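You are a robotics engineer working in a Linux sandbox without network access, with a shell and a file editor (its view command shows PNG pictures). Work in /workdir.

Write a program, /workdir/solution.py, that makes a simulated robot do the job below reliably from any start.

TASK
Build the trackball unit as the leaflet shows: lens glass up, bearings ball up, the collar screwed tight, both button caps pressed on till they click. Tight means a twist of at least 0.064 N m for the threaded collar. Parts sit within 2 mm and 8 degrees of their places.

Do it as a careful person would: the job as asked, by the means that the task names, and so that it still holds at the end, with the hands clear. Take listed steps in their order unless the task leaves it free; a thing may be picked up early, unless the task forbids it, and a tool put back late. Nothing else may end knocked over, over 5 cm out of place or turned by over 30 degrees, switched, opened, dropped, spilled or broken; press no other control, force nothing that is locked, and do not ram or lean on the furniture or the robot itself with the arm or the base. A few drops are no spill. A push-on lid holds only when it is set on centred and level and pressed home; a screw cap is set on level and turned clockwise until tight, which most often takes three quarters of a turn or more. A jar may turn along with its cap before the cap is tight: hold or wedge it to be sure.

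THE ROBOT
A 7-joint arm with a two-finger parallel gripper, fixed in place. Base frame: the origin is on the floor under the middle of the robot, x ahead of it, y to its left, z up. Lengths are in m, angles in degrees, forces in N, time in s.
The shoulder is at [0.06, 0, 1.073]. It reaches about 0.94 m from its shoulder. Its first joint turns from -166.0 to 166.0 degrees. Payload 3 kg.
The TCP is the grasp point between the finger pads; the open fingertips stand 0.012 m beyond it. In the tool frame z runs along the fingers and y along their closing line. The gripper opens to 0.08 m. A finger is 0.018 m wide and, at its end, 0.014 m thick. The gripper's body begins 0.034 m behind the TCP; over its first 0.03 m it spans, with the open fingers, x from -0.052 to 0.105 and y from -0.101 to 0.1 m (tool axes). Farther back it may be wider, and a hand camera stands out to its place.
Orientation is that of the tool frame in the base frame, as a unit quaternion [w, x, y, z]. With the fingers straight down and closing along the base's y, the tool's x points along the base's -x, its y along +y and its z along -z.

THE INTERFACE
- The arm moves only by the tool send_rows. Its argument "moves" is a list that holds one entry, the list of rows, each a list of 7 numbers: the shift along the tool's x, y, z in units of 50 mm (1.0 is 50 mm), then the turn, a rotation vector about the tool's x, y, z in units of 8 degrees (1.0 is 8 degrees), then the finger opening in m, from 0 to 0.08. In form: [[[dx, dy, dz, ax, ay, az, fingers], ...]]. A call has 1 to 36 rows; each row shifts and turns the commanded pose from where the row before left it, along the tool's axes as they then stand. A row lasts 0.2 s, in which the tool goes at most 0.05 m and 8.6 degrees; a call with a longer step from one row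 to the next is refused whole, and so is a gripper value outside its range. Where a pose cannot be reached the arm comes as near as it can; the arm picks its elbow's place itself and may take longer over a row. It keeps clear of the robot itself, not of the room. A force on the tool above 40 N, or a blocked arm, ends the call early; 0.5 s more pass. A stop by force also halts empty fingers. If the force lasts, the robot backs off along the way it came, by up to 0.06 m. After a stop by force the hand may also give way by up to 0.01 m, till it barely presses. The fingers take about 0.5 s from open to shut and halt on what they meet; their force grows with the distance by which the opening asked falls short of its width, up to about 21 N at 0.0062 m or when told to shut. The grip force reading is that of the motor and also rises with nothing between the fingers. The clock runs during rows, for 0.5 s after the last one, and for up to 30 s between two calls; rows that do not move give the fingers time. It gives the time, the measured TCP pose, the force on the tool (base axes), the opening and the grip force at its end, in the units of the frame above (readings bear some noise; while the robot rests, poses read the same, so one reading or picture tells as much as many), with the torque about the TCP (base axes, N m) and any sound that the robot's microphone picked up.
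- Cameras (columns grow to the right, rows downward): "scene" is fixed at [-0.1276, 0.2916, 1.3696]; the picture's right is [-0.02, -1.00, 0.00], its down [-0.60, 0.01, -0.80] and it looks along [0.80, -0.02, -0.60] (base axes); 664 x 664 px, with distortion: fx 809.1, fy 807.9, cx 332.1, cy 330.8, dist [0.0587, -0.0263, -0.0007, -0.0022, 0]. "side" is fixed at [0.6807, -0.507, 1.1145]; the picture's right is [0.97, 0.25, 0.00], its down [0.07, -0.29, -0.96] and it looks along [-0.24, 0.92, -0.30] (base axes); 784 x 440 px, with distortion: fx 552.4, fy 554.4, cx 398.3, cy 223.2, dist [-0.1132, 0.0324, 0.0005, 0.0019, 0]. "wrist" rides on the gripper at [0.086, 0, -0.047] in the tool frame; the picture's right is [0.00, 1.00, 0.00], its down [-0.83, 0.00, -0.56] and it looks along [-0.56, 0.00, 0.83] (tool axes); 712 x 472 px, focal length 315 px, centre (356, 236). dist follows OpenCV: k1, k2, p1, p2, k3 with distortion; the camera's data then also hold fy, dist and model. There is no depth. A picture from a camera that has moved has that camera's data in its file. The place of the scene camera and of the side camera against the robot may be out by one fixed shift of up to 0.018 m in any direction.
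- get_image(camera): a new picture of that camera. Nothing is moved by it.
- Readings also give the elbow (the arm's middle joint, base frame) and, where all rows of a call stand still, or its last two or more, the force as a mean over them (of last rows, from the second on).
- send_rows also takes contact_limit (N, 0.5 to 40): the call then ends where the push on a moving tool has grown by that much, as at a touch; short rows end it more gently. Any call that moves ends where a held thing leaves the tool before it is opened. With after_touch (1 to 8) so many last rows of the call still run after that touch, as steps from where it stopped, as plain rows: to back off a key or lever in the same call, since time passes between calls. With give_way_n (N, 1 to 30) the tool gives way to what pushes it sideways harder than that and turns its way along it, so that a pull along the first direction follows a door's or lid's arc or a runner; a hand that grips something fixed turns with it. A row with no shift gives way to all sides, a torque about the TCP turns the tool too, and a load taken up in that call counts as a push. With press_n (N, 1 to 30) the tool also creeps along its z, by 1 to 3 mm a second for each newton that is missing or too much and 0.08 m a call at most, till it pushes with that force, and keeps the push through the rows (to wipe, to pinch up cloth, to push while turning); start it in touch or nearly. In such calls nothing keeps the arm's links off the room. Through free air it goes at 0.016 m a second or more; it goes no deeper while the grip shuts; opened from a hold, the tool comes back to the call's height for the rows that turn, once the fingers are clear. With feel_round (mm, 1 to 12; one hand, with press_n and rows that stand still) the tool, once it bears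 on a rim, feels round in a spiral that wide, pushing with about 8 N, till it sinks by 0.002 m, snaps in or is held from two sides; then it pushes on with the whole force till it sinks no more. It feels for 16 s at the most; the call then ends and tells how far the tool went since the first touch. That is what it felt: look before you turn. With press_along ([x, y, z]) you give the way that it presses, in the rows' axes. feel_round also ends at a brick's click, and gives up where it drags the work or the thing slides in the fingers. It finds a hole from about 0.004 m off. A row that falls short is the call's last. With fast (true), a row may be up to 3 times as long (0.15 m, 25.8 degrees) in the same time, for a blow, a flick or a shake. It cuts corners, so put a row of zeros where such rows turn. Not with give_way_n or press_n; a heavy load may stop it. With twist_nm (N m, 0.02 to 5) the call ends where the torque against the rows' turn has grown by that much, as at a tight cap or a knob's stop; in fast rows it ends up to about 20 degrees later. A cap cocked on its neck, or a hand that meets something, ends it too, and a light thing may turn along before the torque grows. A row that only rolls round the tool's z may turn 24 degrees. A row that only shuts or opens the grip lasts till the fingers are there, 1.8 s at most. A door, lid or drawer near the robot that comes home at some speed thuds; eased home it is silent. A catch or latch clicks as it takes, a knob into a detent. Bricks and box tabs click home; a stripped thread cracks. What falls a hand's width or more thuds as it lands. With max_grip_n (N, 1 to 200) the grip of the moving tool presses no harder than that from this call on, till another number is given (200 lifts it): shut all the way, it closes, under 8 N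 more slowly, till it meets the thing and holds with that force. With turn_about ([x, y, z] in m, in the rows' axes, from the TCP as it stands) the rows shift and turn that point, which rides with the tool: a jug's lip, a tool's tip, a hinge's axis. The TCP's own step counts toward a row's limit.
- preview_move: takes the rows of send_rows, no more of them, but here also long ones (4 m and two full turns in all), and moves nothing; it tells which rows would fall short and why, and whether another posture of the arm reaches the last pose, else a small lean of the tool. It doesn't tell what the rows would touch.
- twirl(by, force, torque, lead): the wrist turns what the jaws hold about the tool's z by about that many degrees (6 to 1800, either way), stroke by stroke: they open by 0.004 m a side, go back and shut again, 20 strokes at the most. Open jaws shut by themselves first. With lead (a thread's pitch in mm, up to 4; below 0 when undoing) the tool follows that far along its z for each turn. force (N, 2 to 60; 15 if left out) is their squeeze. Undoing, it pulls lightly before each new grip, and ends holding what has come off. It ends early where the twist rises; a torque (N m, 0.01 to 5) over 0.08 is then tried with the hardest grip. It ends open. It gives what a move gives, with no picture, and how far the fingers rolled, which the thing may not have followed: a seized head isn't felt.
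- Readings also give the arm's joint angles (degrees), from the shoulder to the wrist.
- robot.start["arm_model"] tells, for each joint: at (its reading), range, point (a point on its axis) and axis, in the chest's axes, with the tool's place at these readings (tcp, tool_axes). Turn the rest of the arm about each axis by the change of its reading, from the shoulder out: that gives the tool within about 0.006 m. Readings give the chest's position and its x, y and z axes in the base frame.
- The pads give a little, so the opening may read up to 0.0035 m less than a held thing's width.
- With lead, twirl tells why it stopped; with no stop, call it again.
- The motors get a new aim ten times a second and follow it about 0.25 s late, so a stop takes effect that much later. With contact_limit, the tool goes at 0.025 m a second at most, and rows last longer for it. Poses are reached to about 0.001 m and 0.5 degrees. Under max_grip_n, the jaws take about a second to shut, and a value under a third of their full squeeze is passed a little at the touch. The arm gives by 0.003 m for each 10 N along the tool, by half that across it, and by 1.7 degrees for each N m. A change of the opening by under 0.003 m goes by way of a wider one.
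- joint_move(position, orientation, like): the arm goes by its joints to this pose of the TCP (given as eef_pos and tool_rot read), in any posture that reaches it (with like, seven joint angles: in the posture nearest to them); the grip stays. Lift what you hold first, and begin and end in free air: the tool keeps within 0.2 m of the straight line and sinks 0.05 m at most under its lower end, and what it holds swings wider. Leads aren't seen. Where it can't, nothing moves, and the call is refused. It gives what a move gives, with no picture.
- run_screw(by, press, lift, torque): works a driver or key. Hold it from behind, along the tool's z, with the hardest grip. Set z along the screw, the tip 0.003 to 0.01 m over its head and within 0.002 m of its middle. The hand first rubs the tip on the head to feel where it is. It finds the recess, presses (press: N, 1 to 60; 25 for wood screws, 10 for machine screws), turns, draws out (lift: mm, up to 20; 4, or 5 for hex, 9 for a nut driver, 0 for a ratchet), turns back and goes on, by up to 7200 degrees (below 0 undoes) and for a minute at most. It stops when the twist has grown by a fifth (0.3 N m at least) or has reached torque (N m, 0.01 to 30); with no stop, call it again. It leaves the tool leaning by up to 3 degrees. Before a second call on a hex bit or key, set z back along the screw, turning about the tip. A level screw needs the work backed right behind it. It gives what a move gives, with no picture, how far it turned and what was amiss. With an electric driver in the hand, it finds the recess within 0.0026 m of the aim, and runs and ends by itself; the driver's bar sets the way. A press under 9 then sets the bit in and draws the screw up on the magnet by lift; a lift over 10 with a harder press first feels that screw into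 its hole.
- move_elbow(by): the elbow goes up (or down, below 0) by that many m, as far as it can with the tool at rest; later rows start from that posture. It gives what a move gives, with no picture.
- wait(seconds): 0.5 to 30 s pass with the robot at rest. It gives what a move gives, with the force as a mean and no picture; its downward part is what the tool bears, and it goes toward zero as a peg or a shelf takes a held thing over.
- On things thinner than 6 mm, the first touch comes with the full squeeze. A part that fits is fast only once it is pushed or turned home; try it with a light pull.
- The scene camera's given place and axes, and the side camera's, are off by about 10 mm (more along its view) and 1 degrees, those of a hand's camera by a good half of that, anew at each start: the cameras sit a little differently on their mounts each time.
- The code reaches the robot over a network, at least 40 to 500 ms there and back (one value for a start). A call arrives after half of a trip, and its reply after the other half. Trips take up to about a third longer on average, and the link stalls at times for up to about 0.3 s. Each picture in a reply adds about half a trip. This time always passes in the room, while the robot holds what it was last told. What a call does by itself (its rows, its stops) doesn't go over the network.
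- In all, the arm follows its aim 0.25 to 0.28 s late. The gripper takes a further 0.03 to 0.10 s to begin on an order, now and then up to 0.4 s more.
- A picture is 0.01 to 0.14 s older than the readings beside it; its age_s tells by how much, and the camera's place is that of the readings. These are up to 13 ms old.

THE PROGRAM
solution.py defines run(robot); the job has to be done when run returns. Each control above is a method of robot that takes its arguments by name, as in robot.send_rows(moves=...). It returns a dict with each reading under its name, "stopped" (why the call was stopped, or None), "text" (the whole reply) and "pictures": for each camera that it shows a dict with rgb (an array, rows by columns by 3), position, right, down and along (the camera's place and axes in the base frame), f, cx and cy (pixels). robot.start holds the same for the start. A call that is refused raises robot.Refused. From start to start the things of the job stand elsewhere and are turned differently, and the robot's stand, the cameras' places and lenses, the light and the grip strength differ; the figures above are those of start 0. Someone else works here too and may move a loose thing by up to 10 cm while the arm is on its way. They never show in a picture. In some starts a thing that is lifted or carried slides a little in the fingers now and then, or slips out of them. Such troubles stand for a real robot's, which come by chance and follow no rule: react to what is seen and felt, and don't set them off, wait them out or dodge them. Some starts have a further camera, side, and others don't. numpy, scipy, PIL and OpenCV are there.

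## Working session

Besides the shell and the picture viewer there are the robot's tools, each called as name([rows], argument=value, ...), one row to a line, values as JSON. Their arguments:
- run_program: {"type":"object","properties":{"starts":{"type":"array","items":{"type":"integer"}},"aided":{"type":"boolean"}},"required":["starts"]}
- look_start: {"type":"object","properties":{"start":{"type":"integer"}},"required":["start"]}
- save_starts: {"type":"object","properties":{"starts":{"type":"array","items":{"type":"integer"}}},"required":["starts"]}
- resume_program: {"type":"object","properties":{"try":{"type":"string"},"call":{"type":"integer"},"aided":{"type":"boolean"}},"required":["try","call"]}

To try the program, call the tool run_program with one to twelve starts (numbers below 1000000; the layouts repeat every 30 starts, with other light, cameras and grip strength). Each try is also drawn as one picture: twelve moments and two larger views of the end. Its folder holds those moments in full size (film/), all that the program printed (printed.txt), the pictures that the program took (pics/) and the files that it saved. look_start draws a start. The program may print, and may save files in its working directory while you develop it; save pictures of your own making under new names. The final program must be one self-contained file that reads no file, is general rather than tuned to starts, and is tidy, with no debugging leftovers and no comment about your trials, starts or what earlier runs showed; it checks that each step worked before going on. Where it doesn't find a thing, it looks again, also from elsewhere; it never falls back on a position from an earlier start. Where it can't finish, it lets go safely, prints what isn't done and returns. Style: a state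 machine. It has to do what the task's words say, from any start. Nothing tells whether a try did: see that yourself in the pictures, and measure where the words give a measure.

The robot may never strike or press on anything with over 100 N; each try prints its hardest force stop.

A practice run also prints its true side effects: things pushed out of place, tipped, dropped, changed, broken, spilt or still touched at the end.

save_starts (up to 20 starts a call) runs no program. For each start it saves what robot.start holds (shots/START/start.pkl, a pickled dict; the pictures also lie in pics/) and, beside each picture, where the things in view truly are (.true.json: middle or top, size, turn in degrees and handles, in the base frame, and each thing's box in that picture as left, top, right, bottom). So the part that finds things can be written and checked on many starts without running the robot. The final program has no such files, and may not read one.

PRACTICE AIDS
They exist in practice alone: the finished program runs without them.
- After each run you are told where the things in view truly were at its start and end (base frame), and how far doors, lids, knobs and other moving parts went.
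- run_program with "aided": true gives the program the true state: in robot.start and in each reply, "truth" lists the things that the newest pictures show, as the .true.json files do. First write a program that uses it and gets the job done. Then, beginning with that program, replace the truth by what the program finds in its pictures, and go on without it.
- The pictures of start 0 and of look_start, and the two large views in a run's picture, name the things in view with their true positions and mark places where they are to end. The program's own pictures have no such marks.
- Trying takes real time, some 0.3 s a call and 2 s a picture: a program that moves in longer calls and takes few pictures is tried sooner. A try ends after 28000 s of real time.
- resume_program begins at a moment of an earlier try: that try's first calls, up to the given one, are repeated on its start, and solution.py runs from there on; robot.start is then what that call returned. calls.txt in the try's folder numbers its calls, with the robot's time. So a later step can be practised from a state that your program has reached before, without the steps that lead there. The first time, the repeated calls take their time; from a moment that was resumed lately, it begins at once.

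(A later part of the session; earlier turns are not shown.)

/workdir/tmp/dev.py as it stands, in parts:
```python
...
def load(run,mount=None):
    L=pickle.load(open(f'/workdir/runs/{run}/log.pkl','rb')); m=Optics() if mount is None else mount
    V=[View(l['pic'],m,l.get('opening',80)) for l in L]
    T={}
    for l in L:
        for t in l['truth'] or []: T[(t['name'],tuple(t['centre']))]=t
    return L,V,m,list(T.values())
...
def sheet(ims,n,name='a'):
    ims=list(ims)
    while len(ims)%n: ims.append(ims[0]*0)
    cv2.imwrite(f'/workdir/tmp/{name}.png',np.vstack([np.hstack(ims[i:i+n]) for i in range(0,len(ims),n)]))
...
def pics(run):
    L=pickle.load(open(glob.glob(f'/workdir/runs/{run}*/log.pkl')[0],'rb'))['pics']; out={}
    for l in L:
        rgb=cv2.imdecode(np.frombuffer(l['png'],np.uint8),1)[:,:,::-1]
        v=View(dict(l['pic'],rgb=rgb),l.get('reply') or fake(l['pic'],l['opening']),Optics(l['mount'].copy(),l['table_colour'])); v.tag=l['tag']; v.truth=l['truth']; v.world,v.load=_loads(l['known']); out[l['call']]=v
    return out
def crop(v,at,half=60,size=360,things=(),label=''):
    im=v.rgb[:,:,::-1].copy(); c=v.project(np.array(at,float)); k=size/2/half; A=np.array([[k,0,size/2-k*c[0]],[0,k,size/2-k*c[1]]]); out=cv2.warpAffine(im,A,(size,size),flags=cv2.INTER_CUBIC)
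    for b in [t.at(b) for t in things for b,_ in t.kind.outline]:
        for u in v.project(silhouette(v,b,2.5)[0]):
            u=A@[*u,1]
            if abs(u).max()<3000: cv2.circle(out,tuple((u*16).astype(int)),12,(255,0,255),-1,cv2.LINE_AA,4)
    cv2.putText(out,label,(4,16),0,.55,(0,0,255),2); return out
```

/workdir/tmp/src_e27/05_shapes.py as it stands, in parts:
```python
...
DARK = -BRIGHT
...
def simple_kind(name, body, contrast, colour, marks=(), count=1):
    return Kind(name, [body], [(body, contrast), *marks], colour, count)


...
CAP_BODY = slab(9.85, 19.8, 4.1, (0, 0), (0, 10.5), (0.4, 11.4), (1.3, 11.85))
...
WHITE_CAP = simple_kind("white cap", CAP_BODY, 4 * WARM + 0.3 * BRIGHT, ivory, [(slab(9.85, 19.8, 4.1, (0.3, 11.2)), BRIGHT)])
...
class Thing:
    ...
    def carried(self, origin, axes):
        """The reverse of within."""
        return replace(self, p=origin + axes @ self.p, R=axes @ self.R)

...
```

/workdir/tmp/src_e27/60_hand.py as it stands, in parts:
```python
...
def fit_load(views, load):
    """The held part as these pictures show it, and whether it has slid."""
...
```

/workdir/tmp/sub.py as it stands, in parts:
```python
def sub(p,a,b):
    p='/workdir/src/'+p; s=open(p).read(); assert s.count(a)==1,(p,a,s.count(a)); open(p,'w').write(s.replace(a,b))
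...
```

```bash
cd /workdir && cat tmp/dev.py; cat src/05_shapes.py
```

```text
import glob,pickle,sys,time
for _f in sorted(glob.glob('/workdir/src/[0-9]*.py')): exec(compile(open(_f).read(),_f,'exec'))
np.set_printoptions(precision=2,suppress=True,linewidth=200)
def load(run,mount=None):
    L=pickle.load(open(f'/workdir/runs/{run}/log.pkl','rb')); m=Optics() if mount is None else mount
    V=[View(l['pic'],m,l.get('opening',80)) for l in L]
    T={}
    for l in L:
        for t in l['truth'] or []: T[(t['name'],tuple(t['centre']))]=t
    return L,V,m,list(T.values())
SURVEYS=[f.split('/')[3] for f in sorted(glob.glob('/workdir/runs/01[45]_*/log.pkl'))]
def draw(view,things,crop=None,size=480,fingers=False):
    im=view.rgb[:,:,::-1].copy()
    if crop is None: A=np.array([[1.,0,0],[0,1,0]]); out=im
    else:
        c=view.project(things[0].middle); k=size/2/crop; A=np.array([[k,0,size/2-k*c[0]],[0,k,size/2-k*c[1]]]); out=cv2.warpAffine(im,A,(size,size),flags=cv2.INTER_CUBIC)
    B=[t.at(b) for t in things for b,_ in t.kind.outline]
    if fingers: B+=[b@view.tool_axes.T+view.tcp for b in finger_bodies(view.opening)]
    for b in B:
        for u in view.project(silhouette(view,b,2.5)[0]):
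            u=A@[*u,1]
            if abs(u).max()<3000: cv2.circle(out,tuple((u*16).astype(int)),14,(255,0,255),-1,cv2.LINE_AA,4)
    return out
def sheet(ims,n,name='a'):
    ims=list(ims)
    while len(ims)%n: ims.append(ims[0]*0)
    cv2.imwrite(f'/workdir/tmp/{name}.png',np.vstack([np.hstack(ims[i:i+n]) for i in range(0,len(ims),n)]))
CALL0=0
exec(open('/workdir/src/dev_tail.py').read())
def fake(pic,opening):
    A=Rotation.from_matrix(np.array([pic['right'],pic['down'],pic['along']]).T).as_matrix()@CAMERA_AXES.T; q=Rotation.from_matrix(A).as_quat()
    return dict(eef_pos=np.array(pic['position'])-A@CAMERA_PLACE/1000,tool_rot=[q[3],*q[:3]],grip_width=opening/1000)
def pics(run):
    L=pickle.load(open(glob.glob(f'/workdir/runs/{run}*/log.pkl')[0],'rb'))['pics']; out={}
    for l in L:
        rgb=cv2.imdecode(np.frombuffer(l['png'],np.uint8),1)[:,:,::-1]
        v=View(dict(l['pic'],rgb=rgb),l.get('reply') or fake(l['pic'],l['opening']),Optics(l['mount'].copy(),l['table_colour'])); v.tag=l['tag']; v.truth=l['truth']; v.world,v.load=_loads(l['known']); out[l['call']]=v
    return out
def crop(v,at,half=60,size=360,things=(),label=''):
    im=v.rgb[:,:,::-1].copy(); c=v.project(np.array(at,float)); k=size/2/half; A=np.array([[k,0,size/2-k*c[0]],[0,k,size/2-k*c[1]]]); out=cv2.warpAffine(im,A,(size,size),flags=cv2.INTER_CUBIC)
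    for b in [t.at(b) for t in things for b,_ in t.kind.outline]:
        for u in v.project(silhouette(v,b,2.5)[0]):
            u=A@[*u,1]
            if abs(u).max()<3000: cv2.circle(out,tuple((u*16).astype(int)),12,(255,0,255),-1,cv2.LINE_AA,4)
    cv2.putText(out,label,(4,16),0,.55,(0,0,255),2); return out
# ---------------------------------------------------------------- shapes

def circle(radius, z, at=(0, 0), count=36):
    angles = np.arange(count) * 2 * np.pi / count
    return np.c_[at[0] + radius * np.cos(angles), at[1] + radius * np.sin(angles), np.full(count, z)]


def lathe(*profile, at=(0, 0)):
    """Points of a body of revolution with these (radius, z) rings."""
    return np.vstack([circle(radius, z, at) for radius, z in profile])


def sphere(radius, z):
    return lathe(*[(radius * np.cos(a), z + radius * np.sin(a)) for a in np.radians(np.arange(-85, 90, 10))])


def slab(half_x, half_y, corner, *profile):
    """Points of a rounded rectangle with these (inset, z) rings."""
    rings = []
    for inset, z in profile:
        arc = circle(corner - inset, z)
        rings.append(arc + np.sign(arc.round(6)) * [half_x - corner, half_y - corner, 0])
    return np.vstack(rings)


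def box(x, y, z):
    return np.array(list(itertools.product(x, y, z)), float)


def finger_bodies(opening):
    """Convex pieces of the two fingers in the tool frame."""
    inner = opening / 2
    tip = box((-9, 9), (inner - 1, inner + 14.5), (12, -8))
    shank = np.vstack([box((-9, 9), (inner + 3, inner + 16), (10,)),
                       box((-10.5, 10.5), (inner + 9, inner + 27), (-40,))])
    return [piece * [1, side, 1] for piece in (tip, shank) for side in (1, -1)]


# Edge contrasts: weights on red, green and blue by which the inside exceeds the outside.
BRIGHT = np.array([0.3, 0.6, 0.1])
DARK = -BRIGHT
WARM = np.array([1.0, 0.0, -1.0])
AMBER = np.array([0.4, 0.0, -1.0])
RED = np.array([0.3, -0.9, -0.1])
COLD = np.array([-0.7, -0.3, 0.0])


@dataclass(eq=False)
class Kind:
    """A sort of thing, with its origin in the middle of its underside."""
    name: str
    bodies: list            # convex pieces that it is made of
    outline: list           # (convex piece, contrast) pairs whose edges show: the body, then marks on top
    colour: object = None   # test on (level, redness, blueness)
    count: int = 1
    knob: tuple = None      # height and radius of a mirror ball on it, which shows no steady edge

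    @cached_property
    def points(self):
        return np.vstack(self.bodies)

    @cached_property
    def skin(self):
        """Points all over its convex hull."""
        corners = self.points[ConvexHull(self.points).simplices].transpose(1, 0, 2)
        points = np.vstack([a + share * (b - a) for share in np.arange(0, 1, 0.04)
                            for a, b in itertools.permutations(corners, 2)])
        return points[np.unique(np.round(points), axis=0, return_index=True)[1]]

    @cached_property
    def height(self):
        return self.points[:, 2].max()

    @cached_property
    def half(self):
        return self.points[:, :2].max(0)

    @cached_property
    def tipping(self):
        """The tilt beyond which it falls on its side."""
        return np.degrees(np.arctan2(self.half.min(), self.height / 2))

    @cached_property
    def prisms(self):
        """Its pieces as upright prisms with round corners: (middle, half size, corner radius)."""
        prisms = []
        for body in self.bodies:
            middle, half = (body.max(0) + body.min(0)) / 2, np.ptp(body, axis=0) / 2
            corner = (half[:2].sum() - abs(body - middle)[:, :2].sum(1).max()) / (2 - np.sqrt(2))
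            prisms.append((middle, half, min(corner, *half[:2])))
        return prisms


def simple_kind(name, body, contrast, colour, marks=(), count=1):
    return Kind(name, [body], [(body, contrast), *marks], colour, count)


def surroundings(level, stride):
    """The brightness that prevails round each pixel."""
    return cv2.resize(ndimage.median_filter(level[stride // 2::stride, stride // 2::stride], 13), level.shape[::-1])


def ivory(level, red, blue):
    bright = level > 1.15 * np.clip(surroundings(level, 12), 0.65, 1)
    return bright & (abs(blue + 0.06) < 0.045) & (abs(red - 0.04) < 0.04)


def glassy(level, red, blue):
    return (level > 0.22) & (blue - red > 0.12) & (red > -0.55) & (abs(blue - 0.1) < 0.15)


def black_or_glassy(level, red, blue):
    black = (level < np.clip(0.6 * surroundings(level, 7), 0.1, 0.36)) & (red > -0.55)
    return black | glassy(level, red, blue)


PINS = [polar(17.5, angle) for angle in (30, 150)]
POCKETS = [polar(13, angle) for angle in (90, 210, 330)]
SWITCHES = [polar(47, angle) for angle in (0, 180)]
PLATE_TOP, BOSS_TOP, PIN_TOP, TRAY_FLOOR, BOARD_STAND = 16.0, 24.0, 35.0, 4.0, 13.0

PLATE = slab(64, 38, 16, (6, 0), (0, 3.2), (0, 14), (1.5, PLATE_TOP))
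HOUSINGS = [box((-3.83, 3.83), (-9.83, 9.83), (PLATE_TOP, 22.2)) + at for at in SWITCHES]
PLUNGERS = [box((-1.47, 1.47), (-6.97, -3.03), (22.5, 23.0)) + at for at in SWITCHES]
BOSS = lathe((23, PLATE_TOP), (23, BOSS_TOP))
FOOT = Kind("foot", [PLATE, *HOUSINGS, BOSS, *[lathe((2, BOSS_TOP), (2, PIN_TOP), at=at) for at in PINS]],
            [(PLATE, DARK), *[(body, DARK) for body in HOUSINGS], *[(body, BRIGHT) for body in PLUNGERS]])
TRAY = Kind("tray", [slab(90, 75, 7, (0, 0), (0, 9.5))], [(slab(90, 75, 7, (0.4, 8.4)), BRIGHT)])
STAND = Kind("board stand", [lathe((16, 0), (16, BOARD_STAND - TRAY_FLOOR))], [])
LEAFLET_LEAN = np.tan(np.radians(30))
LEAFLET_FACE = np.array([[x, y, z] for x in (-210, 210) for y, z in ((2, 3.5), (150, 260))], float)
LEAFLET = Kind("leaflet", [np.vstack([LEAFLET_FACE, box((-210, 210), (-1, 196), (0,))])], [(LEAFLET_FACE, BRIGHT)])

BOARD = simple_kind("board", lathe((22, 0), (22, 1.6)), COLD,
                    lambda level, red, blue: (blue > 0.3) & (red < -0.1),
                    [(circle(3.3, 1.6, at), WARM) for at in PINS])
CARRIER = simple_kind("carrier", lathe((22, 0), (22, 14)), WARM,
                      lambda level, red, blue: (abs(blue + 0.2) < 0.1) & (abs(red - 0.09) < 0.08) & (level > 0.4),
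                      [(circle(6.11, 14), DARK), *[(circle(5.11, 14, at), DARK) for at in POCKETS],
                       *[(circle(2.18, 14, at), DARK) for at in PINS]])
LENS = simple_kind("lens", lathe((5.7, 0), (5.9, 1), (5.9, 13)), DARK, black_or_glassy, [(circle(4.27, 13), BRIGHT)])
BEARING = Kind("bearing", [np.vstack([lathe((5, 0), (5, 11.5)), sphere(3, 13)])],
               [(lathe((4.65, 0), (4.97, 0.4), (4.97, 10.6), (3.35, 12.05)), AMBER), (circle(2.86, 12.1), -WARM)],
               lambda level, red, blue: (blue < -0.27) & (abs(red - 0.18) < 0.17), count=3, knob=(13, 3.5))
BALL = Kind("ball", [sphere(17, 17)], [(sphere(16.7, 17), RED)], lambda level, red, blue: (red > 0.6) & (blue > -0.25))
COLLAR = simple_kind("collar", lathe((27, 0), (27.1, 30), (26.3, 36), (23.9, 44), (19.4, 52)), COLD,
                     lambda level, red, blue: (red < -0.45) & (blue < 0.27))
CAP_BODY = slab(9.85, 19.8, 4.1, (0, 0), (0, 10.5), (0.4, 11.4), (1.3, 11.85))
ORANGE_CAP = simple_kind("orange cap", CAP_BODY, AMBER, lambda level, red, blue: (red > 0.4) & (blue < -0.3))
WHITE_CAP = simple_kind("white cap", CAP_BODY, 4 * WARM + 0.3 * BRIGHT, ivory, [(slab(9.85, 19.8, 4.1, (0.3, 11.2)), BRIGHT)])
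SOCKET = simple_kind("socket", box((-4, 4), (-10, 10), (0,)), DARK, None)   # in the underside of a cap
PARTS = (BOARD, COLLAR, BALL, CARRIER, ORANGE_CAP, WHITE_CAP, BEARING, LENS)
CAPS, SMALL, KEYED = (ORANGE_CAP, WHITE_CAP), (LENS, BEARING), (BOARD, CARRIER, ORANGE_CAP, WHITE_CAP)


@dataclass(eq=False)
class Thing:
    kind: Kind
    p: np.ndarray
    R: np.ndarray = field(default_factory=lambda: np.eye(3))
    score: float = 0.0
    sunk: float = -np.inf   # level below which it is out of sight

    @property
    def yaw(self):
        return bearing_of(self.R[:, 0])

    @property
    def tilt(self):
        return np.degrees(np.arccos(np.clip(self.R[2, 2], -1, 1)))

    @property
    def middle(self):
        return self.at(UP * self.kind.height / 2)

    @property
    def bottom(self):
        return self.at(self.kind.points)[:, 2].min()

    @property
    def top(self):
        return self.at(self.kind.points)[:, 2].max()

    @property
    def bodies(self):
        return [self.at(body) for body in self.kind.bodies]

    def at(self, local):
        return local @ self.R.T + self.p

    def local(self, points):
        return (points - self.p) @ self.R

    def within(self, origin, axes):
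        """This thing as seen from a frame."""
        return replace(self, p=(self.p - origin) @ axes, R=axes.T @ self.R)

    def carried(self, origin, axes):
        """The reverse of within."""
        return replace(self, p=origin + axes @ self.p, R=axes @ self.R)

    def moved(self, shift=0.0, turn=np.eye(3)):
        """Shifted, and turned about its middle."""
        return replace(self, p=self.middle + shift + turn @ (self.p - self.middle), R=turn @ self.R)


def resting(kind, xy, floor, R):
    """A thing with its middle over xy that rests on this level."""
    thing = Thing(kind, np.zeros(3), R)
    return thing.moved(np.array([*(xy[:2] - thing.middle[:2]), floor - thing.bottom]))


def settled(thing, floor):
    """How a thing comes to rest when it is let go just over a level."""
    leaning = polar(1, bearing_of(thing.R[:, 2]) + 90)
    tilt = 90 if abs(thing.tilt - 90) < 90 - thing.kind.tipping else 180 * (thing.tilt > 90)
    turn = Rotation.from_rotvec(leaning * (tilt - thing.tilt), degrees=True)
    return resting(thing.kind, thing.middle, floor, turn.as_matrix() @ thing.R)
```

```bash
cd /workdir && cat src/20_view.py src/25_fit.py src/40_world.py
```

```text
# ---------------------------------------------------------------- the hand camera

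CAMERA_PLACE = np.array([85.8, 0.0, -47.2])
CAMERA_AXES = rot_y(-34.234) @ rot_z(90)
MOUNT_SPREAD = np.array([6, 6, 8, 0.7, 0.7, 0.7])


@dataclass
class Optics:
    """What all pictures of the hand camera share."""
    mount: np.ndarray = field(default_factory=lambda: np.zeros(6))  # error of its seat: shift, turn
    table_colour: np.ndarray = field(default_factory=lambda: np.full(3, 128.0))


class View:
    """A picture of the hand camera, with the readings of the resting arm."""

    def __init__(self, picture, reply, optics):
        self.rgb = np.ascontiguousarray(picture["rgb"])
        self.focal = picture["f"]
        self.centre = np.array([picture["cx"], picture["cy"]])
        self.given_place = 1000 * np.asarray(picture["position"], float)
        self.given_axes = Rotation.from_matrix(
            np.array([picture["right"], picture["down"], picture["along"]]).T).as_matrix()
        self.tcp, self.tool_axes = tool_place(reply), tool_axes(reply)
        self.opening = 1000 * reply["grip_width"]
        self.optics = optics
        self.masks = {}

    def in_tool_frame(self):
        """The same picture, for things that ride with the tool."""
        view = copy(self)
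        view.given_place = (self.given_place - self.tcp) @ self.tool_axes
        view.given_axes = self.tool_axes.T @ self.given_axes
        view.tcp, view.tool_axes = np.zeros(3), np.eye(3)
        return view

    @cached_property
    def tone(self):
        """The picture with the table's colour scaled to 1."""
        return (self.rgb / self.optics.table_colour).astype(np.float32)

    @cached_property
    def linear(self):
        return self.tone ** 2.2

    @cached_property
    def colours(self):
        """Brightness, and how much redder and bluer than the table each pixel is."""
        red, green, blue = cv2.split(cv2.GaussianBlur(self.tone, (0, 0), 0.7) + 0.02)
        return green, np.log(red / green), np.log(blue / green)

    def mask_of(self, kind):
        if kind not in self.masks:
            self.masks[kind] = kind.colour(*self.colours)
        return self.masks[kind]

    def camera(self, mount=None):
        mount = self.optics.mount if mount is None else mount
        turn = cv2.Rodrigues(np.radians(mount[3:]))[0]
        return self.given_place + self.given_axes @ mount[:3], self.given_axes @ turn

    def project(self, points, mount=None):
        place, axes = self.camera(mount)
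        local = (points - place) @ axes
        return local[..., :2] / np.maximum(local[..., 2:], 1.0) * self.focal + self.centre

    def rays(self, pixels, mount=None):
        place, axes = self.camera(mount)
        local = (np.asarray(pixels, float) - self.centre) / self.focal
        rays = np.concatenate([local, np.ones_like(local[..., :1])], -1) @ axes.T
        return place, rays / np.linalg.norm(rays, axis=-1, keepdims=True)

    def on_level(self, pixels, z):
        place, rays = self.rays(pixels)
        return place + rays * ((z - place[2]) / np.minimum(rays[..., 2:], -0.02))

    def cover(self, bodies, grow=0):
        """Mask of the pixels that these convex bodies cover."""
        mask = np.zeros(self.rgb.shape[:2], np.uint8)
        place, axes = self.camera()
        for points in bodies:
            points = points[(points - place) @ axes[:, 2] > 5]
            if len(points) > 2:
                hull = cv2.convexHull(np.clip(self.project(points), -4000, 4000).astype(np.float32))
                cv2.fillConvexPoly(mask, np.round(hull * 8).astype(np.int32), 1, shift=3)
        if grow:
            mask = cv2.dilate(mask, np.ones((2 * grow + 1, 2 * grow + 1), np.uint8))
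        return mask > 0

    def open_pixels(self, bodies=()):
        """Mask of the pixels that neither the fingers nor these bodies (a list, or a function of the view) hide."""
        fingers = [part @ self.tool_axes.T + self.tcp for part in finger_bodies(self.opening)]
        mask = ~self.cover([*fingers, *(bodies(self) if callable(bodies) else bodies)], grow=2)
        mask[:2] = mask[-2:] = mask[:, :2] = mask[:, -2:] = False
        return mask


def sample(image, pixels, smooth=cv2.INTER_LINEAR):
    """The image at these pixel positions; zero outside it."""
    grid = pixels.reshape(len(pixels), -1, 2).astype(np.float32)
    values = cv2.remap(image.astype(np.float32, copy=False), grid[..., 0], grid[..., 1], smooth)
    return values.reshape(pixels.shape[:-1] + image.shape[2:])


def matched_features(views):
    """Pixel pairs that show the same spot: (first view, second view, pixels, pixels)."""
    sift = cv2.SIFT_create(1500, contrastThreshold=0.02, enable_precise_upscale=True)
    found = []
    for view in views:
        grey = cv2.cvtColor(view.rgb, cv2.COLOR_RGB2GRAY)
        points, codes = sift.detectAndCompute(grey, None)
        found.append((np.array([point.pt for point in points]), codes))
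    pairs = []
    for i, j in itertools.combinations(range(len(views)), 2):
        if min(len(found[i][0]), len(found[j][0])) < 2:
            continue
        best = [(a.queryIdx, a.trainIdx) for a, b in cv2.BFMatcher().knnMatch(found[i][1], found[j][1], k=2)
                if a.distance < 0.75 * b.distance]
        if best:
            first, second = np.array(best).T
            pairs.append((views[i], views[j], found[i][0][first], found[j][0][second]))
    return pairs


def triangulate(pairs, mount):
    """The points where the paired rays meet, their miss in pixels, and which of them can be real."""
    points, misses, real = [], [], []
    for first, second, pixels_a, pixels_b in pairs:
        (from_a, a), (from_b, b) = first.rays(pixels_a, mount), second.rays(pixels_b, mount)
        normal = np.cross(a, b)
        square = np.maximum((normal ** 2).sum(1), 1e-9)
        along_a = (np.cross(from_b - from_a, b) * normal).sum(1) / square
        along_b = (np.cross(from_b - from_a, a) * normal).sum(1) / square
        points.append((from_a + a * along_a[:, None] + from_b + b * along_b[:, None]) / 2)
        gap = normal @ (from_b - from_a) / np.sqrt(square)
        misses.append(gap * first.focal / np.hypot(along_a, along_b))
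        real.append((square > 0.01) & (np.minimum(along_a, along_b) > 140) & (np.maximum(along_a, along_b) < 900))
    return np.vstack(points), np.concatenate(misses), np.concatenate(real)


def calibrate_on_features(views, mount):
    """Sets mount so that the views agree; returns the spots of the scene that they agree on."""
    pairs = matched_features(views)
    if not pairs:
        return np.zeros((0, 3))
    for tolerance in (25, 8, 3, 1.5):
        _, miss, real = triangulate(pairs, mount)
        used = real & (abs(miss) < tolerance)

        def residuals(trial):
            return np.r_[triangulate(pairs, trial)[1][used], 0.4 * trial / MOUNT_SPREAD]

        mount[:] = least_squares(residuals, mount, loss="cauchy", f_scale=tolerance / 4).x
    points, miss, real = triangulate(pairs, mount)
    return points[real & (abs(miss) < 1)]


# ---------------------------------------------------------------- fitting outlines to edges

def silhouette(view, body, spacing):
    """Points along the outline of a convex body, with their outward normals in the picture."""
    pixels = view.project(body)
    first = cv2.convexHull(pixels.astype(np.float32), returnPoints=False).ravel()
    second = np.roll(first, -1)
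    sides = pixels[second] - pixels[first]
    lengths = np.maximum(np.linalg.norm(sides, axis=1), 1e-9)
    ends = np.cumsum(lengths)
    count = int(np.clip(ends[-1] / spacing, 12, 160))
    marks = (np.arange(count) + 0.5) * ends[-1] / count
    side = np.searchsorted(ends, marks)
    back = ((ends[side] - marks) / lengths[side])[:, None]
    normals = np.c_[sides[:, 1], -sides[:, 0]] / lengths[:, None]
    normals *= np.sign((normals * (pixels[first] - pixels[first].mean(0))).sum(1))[:, None]
    return body[first[side]] * back + body[second[side]] * (1 - back), normals[side]


def nearest_edges(view, pixels, normals, contrast, reach):
    """How far along each normal the edge lies, and how clear it is (0 to 1)."""
    steps = np.arange(-reach - 1, reach + 1.01, 0.25)
    line = pixels[:, None] + steps[:, None] * normals[:, None]
    beside = 0.7 * normals[:, None, ::-1] * [1, -1]
    profile = sum(sample(view.linear, line + k * beside, cv2.INTER_CUBIC) for k in (-1, 0, 1)) / 3
    slope = -4 * ndimage.gaussian_filter1d((profile * contrast[:, None]).sum(2), 2.5, axis=1, order=1)
    clarity = slope / (ndimage.gaussian_filter1d(profile.mean(2), 4, axis=1) + 0.03)
    peaks = (slope >= np.roll(slope, 1, 1)) & (slope >= np.roll(slope, -1, 1))
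    peaks[:, :3] = peaks[:, -3:] = False
    merit = peaks * np.sqrt(np.maximum(clarity, 0) * np.maximum(slope, 0)) * np.exp(-0.8 * (steps / reach) ** 2)
    rows, best = np.arange(len(pixels)), np.clip(merit.argmax(1), 1, len(steps) - 2)
    before, peak, after = (slope[rows, best + k] for k in (-1, 0, 1))
    offsets = steps[best] + np.clip((before - after) / np.minimum(before - 2 * peak + after, -1e-9) / 8, -0.25, 0.25)
    return offsets, (merit[rows, best] > 0) * np.clip(clarity[rows, best] / 0.08 - 0.25, 0, 1)


def edge_evidence(view, thing, visible, reach):
    """Visible outline points of a thing: (points, normals, offsets of the edges, their clarity)."""
    eye = view.camera()[0]
    top_shows = (eye - thing.middle) @ thing.R[:, 2] > 10
    found = [(*silhouette(view, thing.at(body), 2.5), contrast)
             for body, contrast in thing.kind.outline[:None if top_shows else 1]]
    points, normals = (np.vstack([entry[k] for entry in found]) for k in (0, 1))
    contrast = np.vstack([np.tile(entry[2], (len(entry[0]), 1)) for entry in found])
    pixels = view.project(points)
    shown = (sample(visible, pixels) > 0.99) & (points[:, 2] > thing.sunk)
    if thing.kind.knob:
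        to_knob = thing.at(UP * thing.kind.knob[0]) - points
        to_eye = (eye - points) / np.linalg.norm(eye - points, axis=1, keepdims=True)
        shown &= ((to_knob * to_eye).sum(1) < 1) | (np.linalg.norm(np.cross(to_knob, to_eye), axis=1) > thing.kind.knob[1])
    if not shown.any():
        return np.zeros((0, 3)), np.zeros((0, 2)), np.zeros(0), np.zeros(0)
    return points[shown], normals[shown], *nearest_edges(view, pixels[shown], normals[shown], contrast[shown], reach)


def freedoms(shifts=(), turns=()):
    """Ways in which a thing may differ from its guess, each as long as it is likely to go."""
    return np.array([[*shift, 0, 0, 0] for shift in shifts] + [[0, 0, 0, *turn] for turn in turns], float)


ON_LEVEL = freedoms([(20, 0, 0), (0, 20, 0)], [(0, 0, 20)])
SLIGHTLY = freedoms([(3, 0, 0), (0, 3, 0)], [(0, 0, 3)])
UPRIGHT = freedoms(20 * np.eye(3), [(0, 0, 20)])
ANYHOW = freedoms(20 * np.eye(3), 20 * np.eye(3))


def displaced(thing, motion):
    return thing.moved(motion[:3], cv2.Rodrigues(np.radians(motion[3:]))[0])


def edge_equations(view, thing, visible, reach, ways, with_mount=False):
    """Linear equations that pull the outline onto its edges, with robust weights."""
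    points, normals, offsets, clarity = edge_evidence(view, thing, visible, reach)
    pixels = view.project(points)
    columns = [view.project(points + 1e-3 * (way[:3] + np.cross(np.radians(way[3:]), points - thing.middle)))
               for way in ways]
    if with_mount:
        columns += [view.project(points, view.optics.mount + 1e-3 * way) for way in np.diag(MOUNT_SPREAD)]
    slopes = np.array([((column - pixels) * normals).sum(1) * 1e3 for column in columns]).T
    return slopes, offsets, clarity


def robust_step(slopes, offsets, clarity, gone, scale):
    """Least-squares step that discounts stray edges; gone is how far the unknowns are from their guess."""
    step = np.zeros(len(gone))
    for width in (3 * scale, scale, scale, scale):
        weights = clarity / (1 + ((offsets - slopes @ step) / width) ** 2)
        step = np.linalg.solve((slopes.T * weights) @ slopes + np.eye(len(gone)), (slopes.T * weights) @ offsets - gone)
    return step


def fit(views, guess, ways=ON_LEVEL, reaches=(5, 3, 2, 2), hidden_by=()):
    """Moves a thing until its outline lies on the edges; its score is the share that then does."""
    if not views:
        return replace(guess, score=0.0)
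    masks = [view.open_pixels(hidden_by) for view in views]
    thing, gone = guess, np.zeros(len(ways))
    for reach in reaches:
        equations = [edge_equations(view, thing, mask, reach, ways) for view, mask in zip(views, masks)]
        gone = gone + robust_step(*map(np.concatenate, zip(*equations)), gone, max(0.3, reach / 6))
        thing = displaced(guess, gone @ ways)
    evidence = [edge_evidence(view, thing, mask, 2)[2:] for view, mask in zip(views, masks)]
    offsets, clarity = map(np.concatenate, zip(*evidence))
    return replace(thing, score=(clarity * np.exp(-(offsets / 0.9) ** 2)).sum() / max(len(offsets), 12))


def best_fit(views, guesses, **options):
    return max((fit(views, guess, **options) for guess in guesses), key=lambda thing: thing.score)


def calibrate_on_edges(views, things, hidden_by):
    """Refines the camera's seat together with these upright things; returns the things."""
    mount, things, size = views[0].optics.mount, list(things), len(UPRIGHT)
    for reach in (5, 4, 3, 2, 2, 2):
        equations = []
        for view, (k, thing) in itertools.product(views, enumerate(things)):
            mask = view.open_pixels(hidden_by(view, thing))
            slopes, offsets, clarity = edge_equations(view, thing, mask, reach, UPRIGHT, with_mount=True)
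            wide = np.zeros((len(slopes), size * len(things) + 6))
            wide[:, size * k:size * (k + 1)], wide[:, -6:] = slopes[:, :size], slopes[:, size:]
            equations.append((wide, offsets, clarity))
        gone = np.r_[np.zeros(size * len(things)), mount / MOUNT_SPREAD]
        step = robust_step(*map(np.concatenate, zip(*equations)), gone, max(0.3, reach / 6))
        things = [displaced(thing, way @ UPRIGHT) for thing, way in zip(things, step[:-6].reshape(-1, size))]
        mount += step[-6:] * MOUNT_SPREAD
    return things


# ---------------------------------------------------------------- what is where, and what fits between

def shell(x, y, z, spacing):
    """Points on the faces of a box."""
    ticks = [np.linspace(*span, int(np.ceil(np.ptp(span) / spacing)) + 1) for span in (x, y, z)]
    points = box(*ticks)
    return points[((points == points.min(0)) | (points == points.max(0))).any(1)]


FINGER = np.vstack([shell((-9, 9), (0, 14), (-9, 12), 3.1),
                    *[shell((-10, 10), (2, 14 + 0.48 * (-z - 9)), (z, z), 5) for z in (-15, -21, -27, -33)]])
HAND_BODY = np.vstack([shell((-22, 22), (-102, 102), (-60, -34), 10), shell((-32, 32), (-102, 102), (-105, -62), 16),
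                       shell((-52, -30), (-25, 25), (-90, -44.5), 10), shell((30, 85), (-12, 12), (-100, -66), 14),
                       shell((-21, 21), (-13, 13), (-26, 0), 9) @ CAMERA_AXES.T + CAMERA_PLACE,
                       shell((-48, 75), (-75, 75), (-170, -108), 25), shell((-55, 55), (-55, 55), (-290, -170), 30)])
BODY_MARGIN = 3.0


def prism_distance(local, half, corner):
    beyond = abs(local) - half
    side = beyond[:, :2] + corner
    outward = flat(np.maximum(side, 0)) + np.minimum(side.max(1), 0) - corner
    return np.hypot(np.maximum(outward, 0), np.maximum(beyond[:, 2], 0)) + np.minimum(np.maximum(outward, beyond[:, 2]), 0)


def distance_to(thing, points):
    """Distances from a thing's surface, negative inside it."""
    local = thing.local(points)
    if thing.kind is LEAFLET:
        x, y, z = local.T
        front, back = (LEAFLET_LEAN * z - y - 2) * 0.866, y - 196 + 0.17 * z
        beyond = np.c_[abs(x) - 210, np.maximum.reduce([front, back, z - 266])]
        return flat(np.maximum(beyond, 0)) + np.minimum(beyond.max(1), 0)
    if thing.kind is TRAY:
        outward = prism_distance(local * [1, 1, 0], np.array([*TRAY.half, 1000]), 7)
        rim = np.c_[abs(outward + 1.6) - 1.6, local[:, 2] - TRAY.height]
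        return np.minimum(flat(np.maximum(rim, 0)) + np.minimum(rim.max(1), 0),
                          np.maximum(outward, local[:, 2] - TRAY_FLOOR))
    return np.min([prism_distance(local - middle, half, corner) for middle, half, corner in thing.kind.prisms], axis=0)


@dataclass
class World:
    table: float = NOMINAL_TABLE
    leaflet: Thing = None
    tray: Thing = None
    stand: Thing = None
    foot: Thing = None
    top_view: TopView = None
    loose: list = field(default_factory=list)
    fitted: list = field(default_factory=list)   # the parts that are on the foot, in its frame
    failed_grasps: list = field(default_factory=list)
    phantoms: list = field(default_factory=list)   # parts that a closer look did not bear out

    @property
    def mounted(self):
        return [part.carried(self.foot.p, self.foot.R) for part in self.fitted if self.foot]

    @property
    def things(self):
        fixed = [self.leaflet, self.tray, self.stand, self.foot]
        return [thing for thing in fixed if thing] + self.loose + self.mounted

    def without(self, thing):
        return replace(self, loose=[other for other in self.loose if other is not thing])

    def parts(self, kind):
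        return [thing for thing in self.loose if thing.kind is kind]

    def on_foot(self, thing):
        return flat(thing.middle - self.foot.p) < 25 + thing.kind.half.max()

    def hiding(self, view, thing, load=None):
        """The bodies that may stand between the camera and a thing."""
        eye, level, bodies = view.camera()[0], max(thing.bottom, thing.sunk) + 2, []
        for other in self.things + ([load.carried(view.tcp, view.tool_axes)] if load else []):
            itself = other.kind is thing.kind and (thing.kind.count == 1 or flat(other.middle - thing.middle) < 9)
            if itself or other.kind in (TRAY, STAND):
                continue
            for body in other.bodies:
                over = body[:, 2].min() > level and flat(body.mean(0) - thing.p) < thing.kind.half.max()
                before = body[:, 2].max() > level and flat(body.mean(0) - eye) < flat(thing.middle - eye) - 3
                if over or before:
                    bodies.append(body)
        return bodies

    def floor_under(self, kind, view, pixel):
        """The level on which a part stands that shows at this pixel."""
        def over(thing, level, inset):
            place = view.on_level(pixel, self.table + level + kind.height / 2)
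            return thing and (abs(thing.local(place)[:2]) < thing.kind.half - inset).all()

        if kind is BOARD and over(self.stand or self.tray, BOARD_STAND, 3):
            return self.table + BOARD_STAND
        if over(self.foot, PLATE_TOP, 3):
            return self.table + PLATE_TOP
        return self.table + (TRAY_FLOOR if over(self.tray, TRAY_FLOOR, 5) else 0)

    @property
    def screens(self):
        """The bodies behind which loose parts may hide."""
        return [body for thing in [self.leaflet, *self.mounted] for body in thing.bodies] + self.foot.bodies[1:]

    def missing(self, kind):
        return kind.count - sum(part.kind is kind for part in self.fitted + self.loose)

    def update(self, views, held=None):
        """Enters the loose parts that these pictures show and strikes those that are gone; returns the seen ones."""
        hidden, seen = self.screens + (held.bodies if held else []), []
        tray = fit(views, self.tray, reaches=(8, 5, 3, 2), hidden_by=hidden)
        if tray.score > max(0.6, fit(views, self.tray, reaches=(), hidden_by=hidden).score + 0.3):
            self.tray = tray
        for kind in PARTS:
            known = self.parts(kind)
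            room = self.missing(kind) + len(known) - bool(held and held.kind is kind)
            found = find_parts(views, kind, self.floor_under, hidden, known) if room > 0 else []
            found = [new for new in found if self.top_view.on_table(new.p) and (
                new.score > 0.6 or not any(old.kind is kind and same_spot(old, new) for old in self.phantoms))]
            ranked = [(new.score + any(same_spot(old, new) for old in known), new) for new in found]
            for old in known:
                matches = [patch_match(view, old, view.open_pixels(hidden)) for view in views]
                matches = [match for match in matches if match is not None]
                gone = len(matches) >= min(len(views), 2) > 0 and max(matches) < 0.15
                if not gone and not any(same_spot(old, new) for new in found):
                    ranked.append((0.5, old))
            kept = [thing for _, thing in sorted(ranked, key=lambda entry: -entry[0])[:room]]
            self.loose = [thing for thing in self.loose if thing.kind is not kind] + kept
            seen += [thing for thing in kept if thing in found]
            hidden = hidden + [body for thing in kept if thing in found or kind is COLLAR for body in thing.bodies]
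        return seen

    def enter_tumbled(self, views, kind, instead_of=None):
        """Enters a part that leans or lies on something, if the pictures show that better; returns it or None."""
        others = self.without(instead_of)
        alike = [part for part in self.mounted if part.kind is kind]
        masked = [body for thing in [self.leaflet, *alike, *others.loose] for body in thing.bodies]
        ticks = np.arange(-18, 19, 3)
        on_carrier = self.foot.at(box(ticks, ticks, (CARRIER_TOP + 4.5,))) if kind in SMALL else []
        part = find_tumbled(views, kind, masked, others.hiding, on_carrier)
        if not part or not self.top_view.on_table(part.p):
            return None
        rim = part.at(kind.points)
        if replace(others, table=-np.inf).distance(rim).min() > 3 and abs(wrap(part.tilt, -45, 90)) < 25:
            part = fit(views, settled(part, self.table), hidden_by=masked)   # there is nothing that it could lean on
        if part.score < (instead_of.score + 0.12 if instead_of else 0.45):
            return None
        self.loose = others.loose + [part]
        return part

    def distance(self, points, limit=40.0):
        """Least distance of each point from the table or any thing, up to limit."""
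        least = np.minimum(points[:, 2] - self.table, limit)
        for thing in self.things:
            size = np.linalg.norm([*thing.kind.half, thing.kind.height / 2]) + limit
            near = ((points - thing.middle) ** 2).sum(1) < size ** 2
            if near.any():
                least[near] = np.minimum(least[near], distance_to(thing, points[near]))
        return least

    def clearance(self, pose, opening, load=None):
        """Free space round the hand and its load (a thing in its frame); negative if it cannot be there."""
        return self.space(pose, opening, load) if pose.spare_reach() >= 5 else -50

    def space(self, pose, opening, load):
        """The same, reach aside. Space under the fingers counts tenfold, as heights are known better than places."""
        finger = FINGER + [0, opening / 2, 0]
        close = [finger, finger * [1, -1, 1]] + ([load.at(load.kind.points[::2])] if load else [])
        close = np.vstack(close) @ pose.R.T + pose.p
        room = self.distance(close).min()
        if 0 < room < 10:
            room = min(10 * room, self.distance(close + 9 * room * UP).min())
        return min(room, self.distance(HAND_BODY @ pose.R.T + pose.p).min() - BODY_MARGIN)

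    def route(self, start, goal, opening, load=None):
        """Way points that pass over everything, from above start to above goal; None if there are none."""
        def raised(pose, height):
            finger = FINGER + [0, opening / 2, 0]
            points = np.vstack([finger, HAND_BODY] + ([load.at(load.kind.points)] if load else []))
            return pose.shifted(UP * max(0, self.table + height - (points @ pose.R[2] + pose.p[2]).min()))

        def free(way):
            poses = [pose for a, b in zip(way, way[1:]) for pose in a.steps_to(b, 15, 8)]
            least = min(8, *(self.space(end, opening, load) - 1 for end in (way[0], way[-1])))
            reach = min(2, start.spare_reach() - 2)
            return least > -1 and all(pose.spare_reach() > reach and self.space(pose, opening, load) >= least
                                      for pose in poses)

        def drawn_in(pose, back, upright):
            pose = pose.shifted(-polar(min(back, max(0, flat(pose.p - SHOULDER) - 480)), azimuth(pose.p)))
            return replace(pose, pitch=0) if upright else pose

        options = itertools.product((58, 85, 115, 160, 220), (0, 50, 110, 180), (False, True))
        for height, back, upright in sorted(options, key=sum):
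            ends = [raised(pose, height) for pose in (start, goal)]
            way = [ends[0], *(drawn_in(pose, back, upright) for pose in ends), ends[1]]
            if free(way):
                return way
        return None

    def viewpoints(self, target, distance, best_pitch):
        """Poses, one for each yaw that allows it, from which the hand camera has a free view of target."""
        poses, pitches = [], sorted((0, 20, 35, 50, -10), key=lambda pitch: abs(pitch - best_pitch + 3))
        in_the_way = replace(self, foot=None) if flat(target - self.foot.p) < 30 else self
        for turn in range(-105, 196, 15):
            for pitch, off_axis in itertools.product(pitches, (0, -15, -27)):
                pose = Pose(np.zeros(3), azimuth(target) + turn, pitch)
                ray = pose.R @ CAMERA_AXES @ [0, np.sin(np.radians(off_axis)), np.cos(np.radians(off_axis))]
                pose = pose.shifted(target - distance * ray - pose.R @ CAMERA_PLACE)
                sight = target - ray * np.arange(45, distance, 8)[:, None]
                if (ray[2] < -0.6 and pose.p[2] > self.table + 70 and in_the_way.distance(sight).min() > 6
                        and self.clearance(pose, 80) > 10):
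                    poses.append(pose)
                    break
        return poses

    def free_spots(self, near):
        """Places on the bare table, well within reach, with the roomiest and nearest first."""
        top = self.top_view
        bare = ndimage.distance_transform_edt(top.bare_table) * top.CELL
        spots, bare = top.points[::6, ::6].reshape(-1, 3) * [1, 1, 0] + UP * self.table, bare[::6, ::6].ravel()
        usable = (bare > 36) & (abs(flat(spots - SHOULDER) - 600) < 130)
        spots, bare = spots[usable], bare[usable]
        room = replace(self, table=-np.inf).distance(spots + UP * 8, limit=80)
        merit = np.minimum(room, bare + 15) - 0.05 * flat(spots - near) - 0.2 * np.maximum(flat(spots - SHOULDER) - 640, 0)
        return [spots[k] for k in np.argsort(-merit) if room[k] > 40]
```

```bash
cd /workdir && cat > tmp/t56.py <<'E'
exec(open('/workdir/tmp/dev.py').read())
V=pics('041_start134'); ims=[]
for c in (320,362,364,395,397,428):
    if c not in V: c=min(V,key=lambda k:abs(k-c))
    v=V[c]; h=v.load.carried(v.tcp,v.tool_axes); ims.append(crop(v,h.middle,110,440,[h],str(c)))
sheet(ims,3)
E
python3 tmp/t56.py
```

```text
(no output)
```

View /workdir/tmp/a.png

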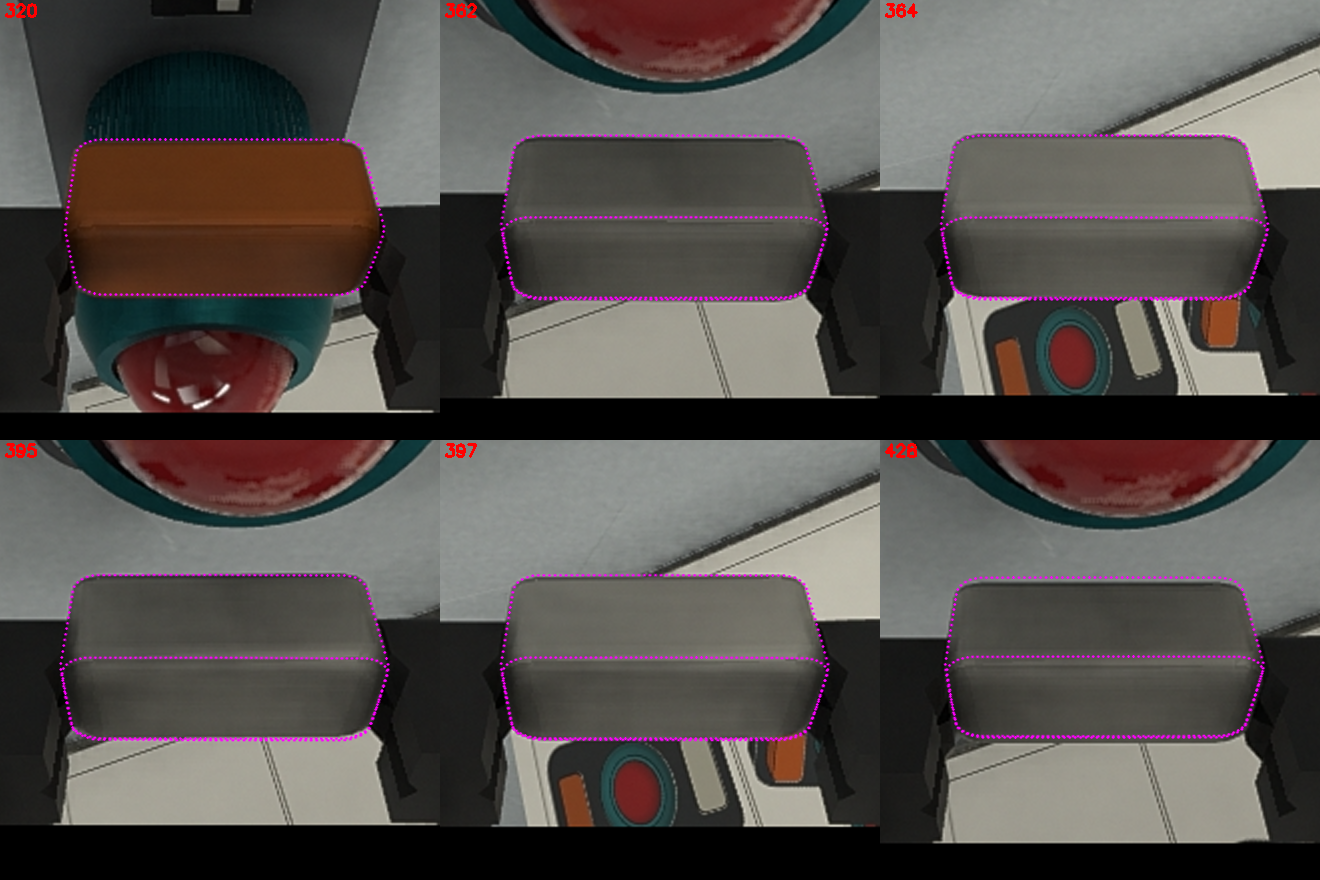

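```bash
cd /workdir && cat > tmp/t57.py <<'E'
exec(open('/workdir/tmp/dev.py').read())
SH=simple_kind("shaded", CAP_BODY, DARK, None)
old_ne=nearest_edges
def either(view,pixels,normals,contrast,reach):
    a=old_ne(view,pixels,normals,contrast,reach); b=old_ne(view,pixels,normals,np.tile(DARK,(len(pixels),1)),reach)
    use=b[1]*np.exp(-0.8*(b[0]/reach)**2)*0.8>a[1]*np.exp(-0.8*(a[0]/reach)**2)
    return np.where(use,b[0],a[0]),np.where(use,b[1],a[1])
for d in sorted(glob.glob('/workdir/runs/03[678]*')+glob.glob('/workdir/runs/041*')):
    V=pics(d.split('/')[-1])
    for c,v in V.items():
        if v.load and v.load.kind is WHITE_CAP and v.tag.startswith('insert'):
            a,sa=fit_load([v],v.load); b,sb=fit_load([v],replace(v.load,kind=SH))
            nearest_edges=either; e,se=fit_load([v],v.load); nearest_edges=old_ne
            f=lambda t,s:f'{t.score:.2f} {int(s)} {(t.p-v.load.p)[[0,2]]} {t.tilt-v.load.tilt:.1f}'
            print(d[14:],c,'|',f(a,sa),'|',f(b,sb),'|',f(e,se))
E
python3 tmp/t57.py
```

```text
036_start120 336 | 0.78 0 [ 0.78 -0.19] -1.6 | 0.74 0 [0.44 0.75] -0.6 | 0.86 0 [0.51 0.01] -0.8
036_start121 417 | 0.64 0 [-0.45  0.68] -0.8 | 0.23 1 [0.37 1.23] -0.4 | 0.83 0 [-0.04  0.43] 0.1
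037_start122 364 | 0.57 0 [-0.17 -0.36] 0.2 | 0.83 0 [0.03 0.29] 0.1 | 0.80 0 [-0.76  0.4 ] -0.7
037_start123 317 | 0.60 0 [-0.42 -0.03] 0.1 | 0.19 0 [0.15 0.59] 0.1 | 0.81 0 [-0.1  -0.21] -0.5
037_start124 339 | 0.69 0 [0.45 1.15] -1.0 | 0.42 0 [0.12 0.87] -0.0 | 0.60 0 [0.69 0.3 ] -2.5
037_start125 346 | 0.74 0 [ 0.5  -0.41] -0.8 | 0.60 0 [0.81 0.27] -0.8 | 0.87 0 [ 0.08 -0.06] -0.2
037_start126 368 | 0.62 0 [ 0.01 -0.04] -0.8 | 0.49 0 [0.42 0.45] -0.5 | 0.82 0 [-0.28  0.15] -0.2
037_start127 398 | 0.62 0 [0.15 0.3 ] 0.1 | 0.58 0 [0.65 0.78] -0.2 | 0.81 0 [0.37 0.17] -0.2
037_start128 387 | 0.71 0 [-0.26  0.08] -0.7 | 0.62 0 [0.48 0.37] -0.8 | 0.87 0 [ 0.64 -0.47] -0.7
037_start129 380 | 0.70 0 [0.09 1.47] -0.1 | 0.32 0 [0.02 0.41] -0.0 | 0.90 1 [0.3 1.3] -0.8
037_start130 346 | 0.73 0 [ 0.16 -0.22] -0.7 | 0.92 0 [0.04 0.43] -0.2 | 0.78 0 [-0.22  0.27] -1.5
037_start131 300 | 0.52 0 [ 0.38 -0.45] 0.0 | 0.88 0 [0.48 0.21] -0.2 | 0.82 0 [-0.23  0.32] -0.7
037_start132 409 | 0.63 0 [-0.09  0.37] 0.1 | 0.33 0 [0.33 0.91] 0.1 | 0.84 0 [-0.03  0.35] -0.0
037_start133 358 | 0.74 0 [ 0.43 -0.02] -0.2 | 0.91 0 [0.33 0.55] -0.3 | 0.83 0 [0.32 0.14] -0.5
038_start134 374 | 0.53 0 [-0.08 -0.2 ] -0.6 | 0.41 0 [0.37 0.35] -0.4 | 0.76 0 [ 0.54 -0.54] -0.0
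038_start135 338 | 0.68 0 [-0.12  0.08] -0.1 | 0.21 0 [0.15 0.92] 0.0 | 0.91 0 [-0.04  0.03] -0.3
038_start136 422 | 0.52 1 [0.41 2.88] -0.5 | 0.93 1 [0.07 2.45] 0.1 | 0.69 1 [-0.46  2.53] -0.2
038_start136 424 | 0.52 1 [-0.41  2.48] -1.2 | 0.64 1 [-0.64  2.94] -0.6 | 0.81 1 [-0.85  2.72] -1.2
038_start138 364 | 0.69 0 [0.02 0.6 ] -0.6 | 0.92 0 [-0.23  0.07] -0.1 | 0.81 0 [-0.93  0.42] -1.1
038_start139 316 | 0.71 0 [-0.6   0.16] -0.4 | 0.58 0 [0.73 0.05] -0.1 | 0.89 0 [ 0.15 -0.35] -0.4
038_start140 325 | 0.67 0 [0.08 0.35] -0.0 | 0.17 0 [-0.04 -0.58] -0.0 | 0.88 0 [0.16 0.29] -0.2
038_start141 383 | 0.56 0 [-0.15 -0.13] -0.2 | 0.60 0 [0.55 0.23] -0.4 | 0.78 0 [-0.26 -0.05] -0.0
038_start142 375 | 0.75 0 [-0.61 -0.14] -0.8 | 0.78 0 [ 0.23 -0.03] -0.1 | 0.72 0 [-0.47 -0.18] -0.6
038_start143 360 | 0.59 0 [ 0.26 -0.61] 0.0 | 0.91 0 [-0.02  0.35] 0.0 | 0.72 0 [-0.64  0.51] -0.8
038_start144 410 | 0.74 0 [-0.44  0.33] -1.4 | 0.66 0 [0.65 0.31] -0.7 | 0.84 0 [ 0.16 -0.11] 0.1
038_start145 328 | 0.74 0 [-0.07  0.22] -0.7 | 0.72 0 [0.92 0.37] -0.9 | 0.86 0 [ 0.57 -0.24] -0.4
038_start146 335 | 0.68 0 [0.24 0.19] -0.1 | 0.18 0 [0.09 1.12] -0.0 | 0.89 0 [ 0.54 -0.  ] -0.1
041_start134 362 | 0.51 1 [ 0.06 -0.99] 0.0 | 0.92 0 [ 0.19 -0.37] -0.3 | 0.75 0 [-0.7   0.07] -1.0
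041_start134 364 | 0.57 0 [-0.35 -0.  ] -1.2 | 0.66 0 [ 0.24 -0.  ] -0.1 | 0.79 0 [-1.27  0.57] 0.1
041_start134 395 | 0.36 0 [-0.74 -0.03] -0.8 | 0.90 0 [-0.08  0.27] 0.2 | 0.74 0 [-1.24  0.67] 0.3
041_start134 397 | 0.28 0 [-0.48  0.15] -0.8 | 0.65 0 [-0.3   0.19] 0.3 | 0.80 0 [ 0.26 -0.25] -0.2
041_start134 428 | 0.44 0 [ 0.25 -0.48] 0.1 | 0.91 0 [ 0.07 -0.77] 0.1 | 0.63 0 [-0.88 -0.06] -0.2
041_start144 365 | 0.62 0 [0.37 0.2 ] -1.0 | 0.63 0 [0.41 0.98] 0.6 | 0.79 0 [0.35 0.22] -0.9
```

```bash
cd /workdir && cp -r src tmp/src_e29 && cat tmp/sub.py && cat > tmp/e30.py <<'E'
exec(open('/workdir/tmp/sub.py').read())
E
sed -n 1,25p tmp/e29.py
```

```text
def sub(p,a,b):
    p='/workdir/src/'+p; s=open(p).read(); assert s.count(a)==1,(p,a,s.count(a)); open(p,'w').write(s.replace(a,b))
def between(p,a,b,new):
    p='/workdir/src/'+p; s=open(p).read(); i=s.index(a); j=s.index(b,i+1) if b else len(s); open(p,'w').write(s[:i]+new+s[j:])
exec(open('/workdir/tmp/sub.py').read())
sub('40_world.py','shell((-52, -30), (-25, 25), (-90, -48), 10)','shell((-52, -30), (-25, 25), (-90, -44.5), 10)')
sub('50_plan.py','''    tool_yaws: tuple = tuple(range(0, 360, 15))   # in the foot's frame; the first is preferred if only two
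''','''    stances: tuple = tuple((yaw, 0) for yaw in range(0, 360, 15))   # the tool's yaw to the foot, and its pitch
''')
sub('50_plan.py','''@dataclass(eq=False)
class Step:''','''def radial_stances(at, pitch=0):
    """With the camera outside, which is preferred, or over the foot."""
    return (bearing_of(at) + 180, pitch), (bearing_of(at), 0)


@dataclass(eq=False)
class Step:''')
sub('50_plan.py','''35.6, 5.5, (bearing_of(at) + 180, bearing_of(at)), 2)''','''35.6, 5.5, radial_stances(at), 2)''')
sub('50_plan.py','''    Step(BALL, MIDDLE, 44.2, 48, 44.2, 9),
''','''    Step(BALL, MIDDLE, 44.2, 48, 45.4, 9),
''')
sub('50_plan.py','''    *[Step(kind, at, 16.8, 23, 16.8, 5, (bearing_of(at) + 180, bearing_of(at))) for kind, at in zip(CAPS, SWITCHES)],
''','''    # The hand leans outward over a cap, or its back would bear on the ball.
    *[Step(kind, at, 16.8, 23, 16.8, 5.5, radial_stances(at, -3.5)) for kind, at in zip(CAPS, SWITCHES)],
''')
sub('50_plan.py','''    for rank, yaw in enumerate(step.tool_yaws):
        pose = pinch(goal.p + step.offset * outward, goal.p[2] + step.tips, world.foot.yaw + yaw)
''','''    for rank, (yaw, pitch) in enumerate(step.stances):
        pose = pinch(goal.p + step.offset * outward, goal.p[2] + step.tips, world.foot.yaw + yaw, pitch)
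```

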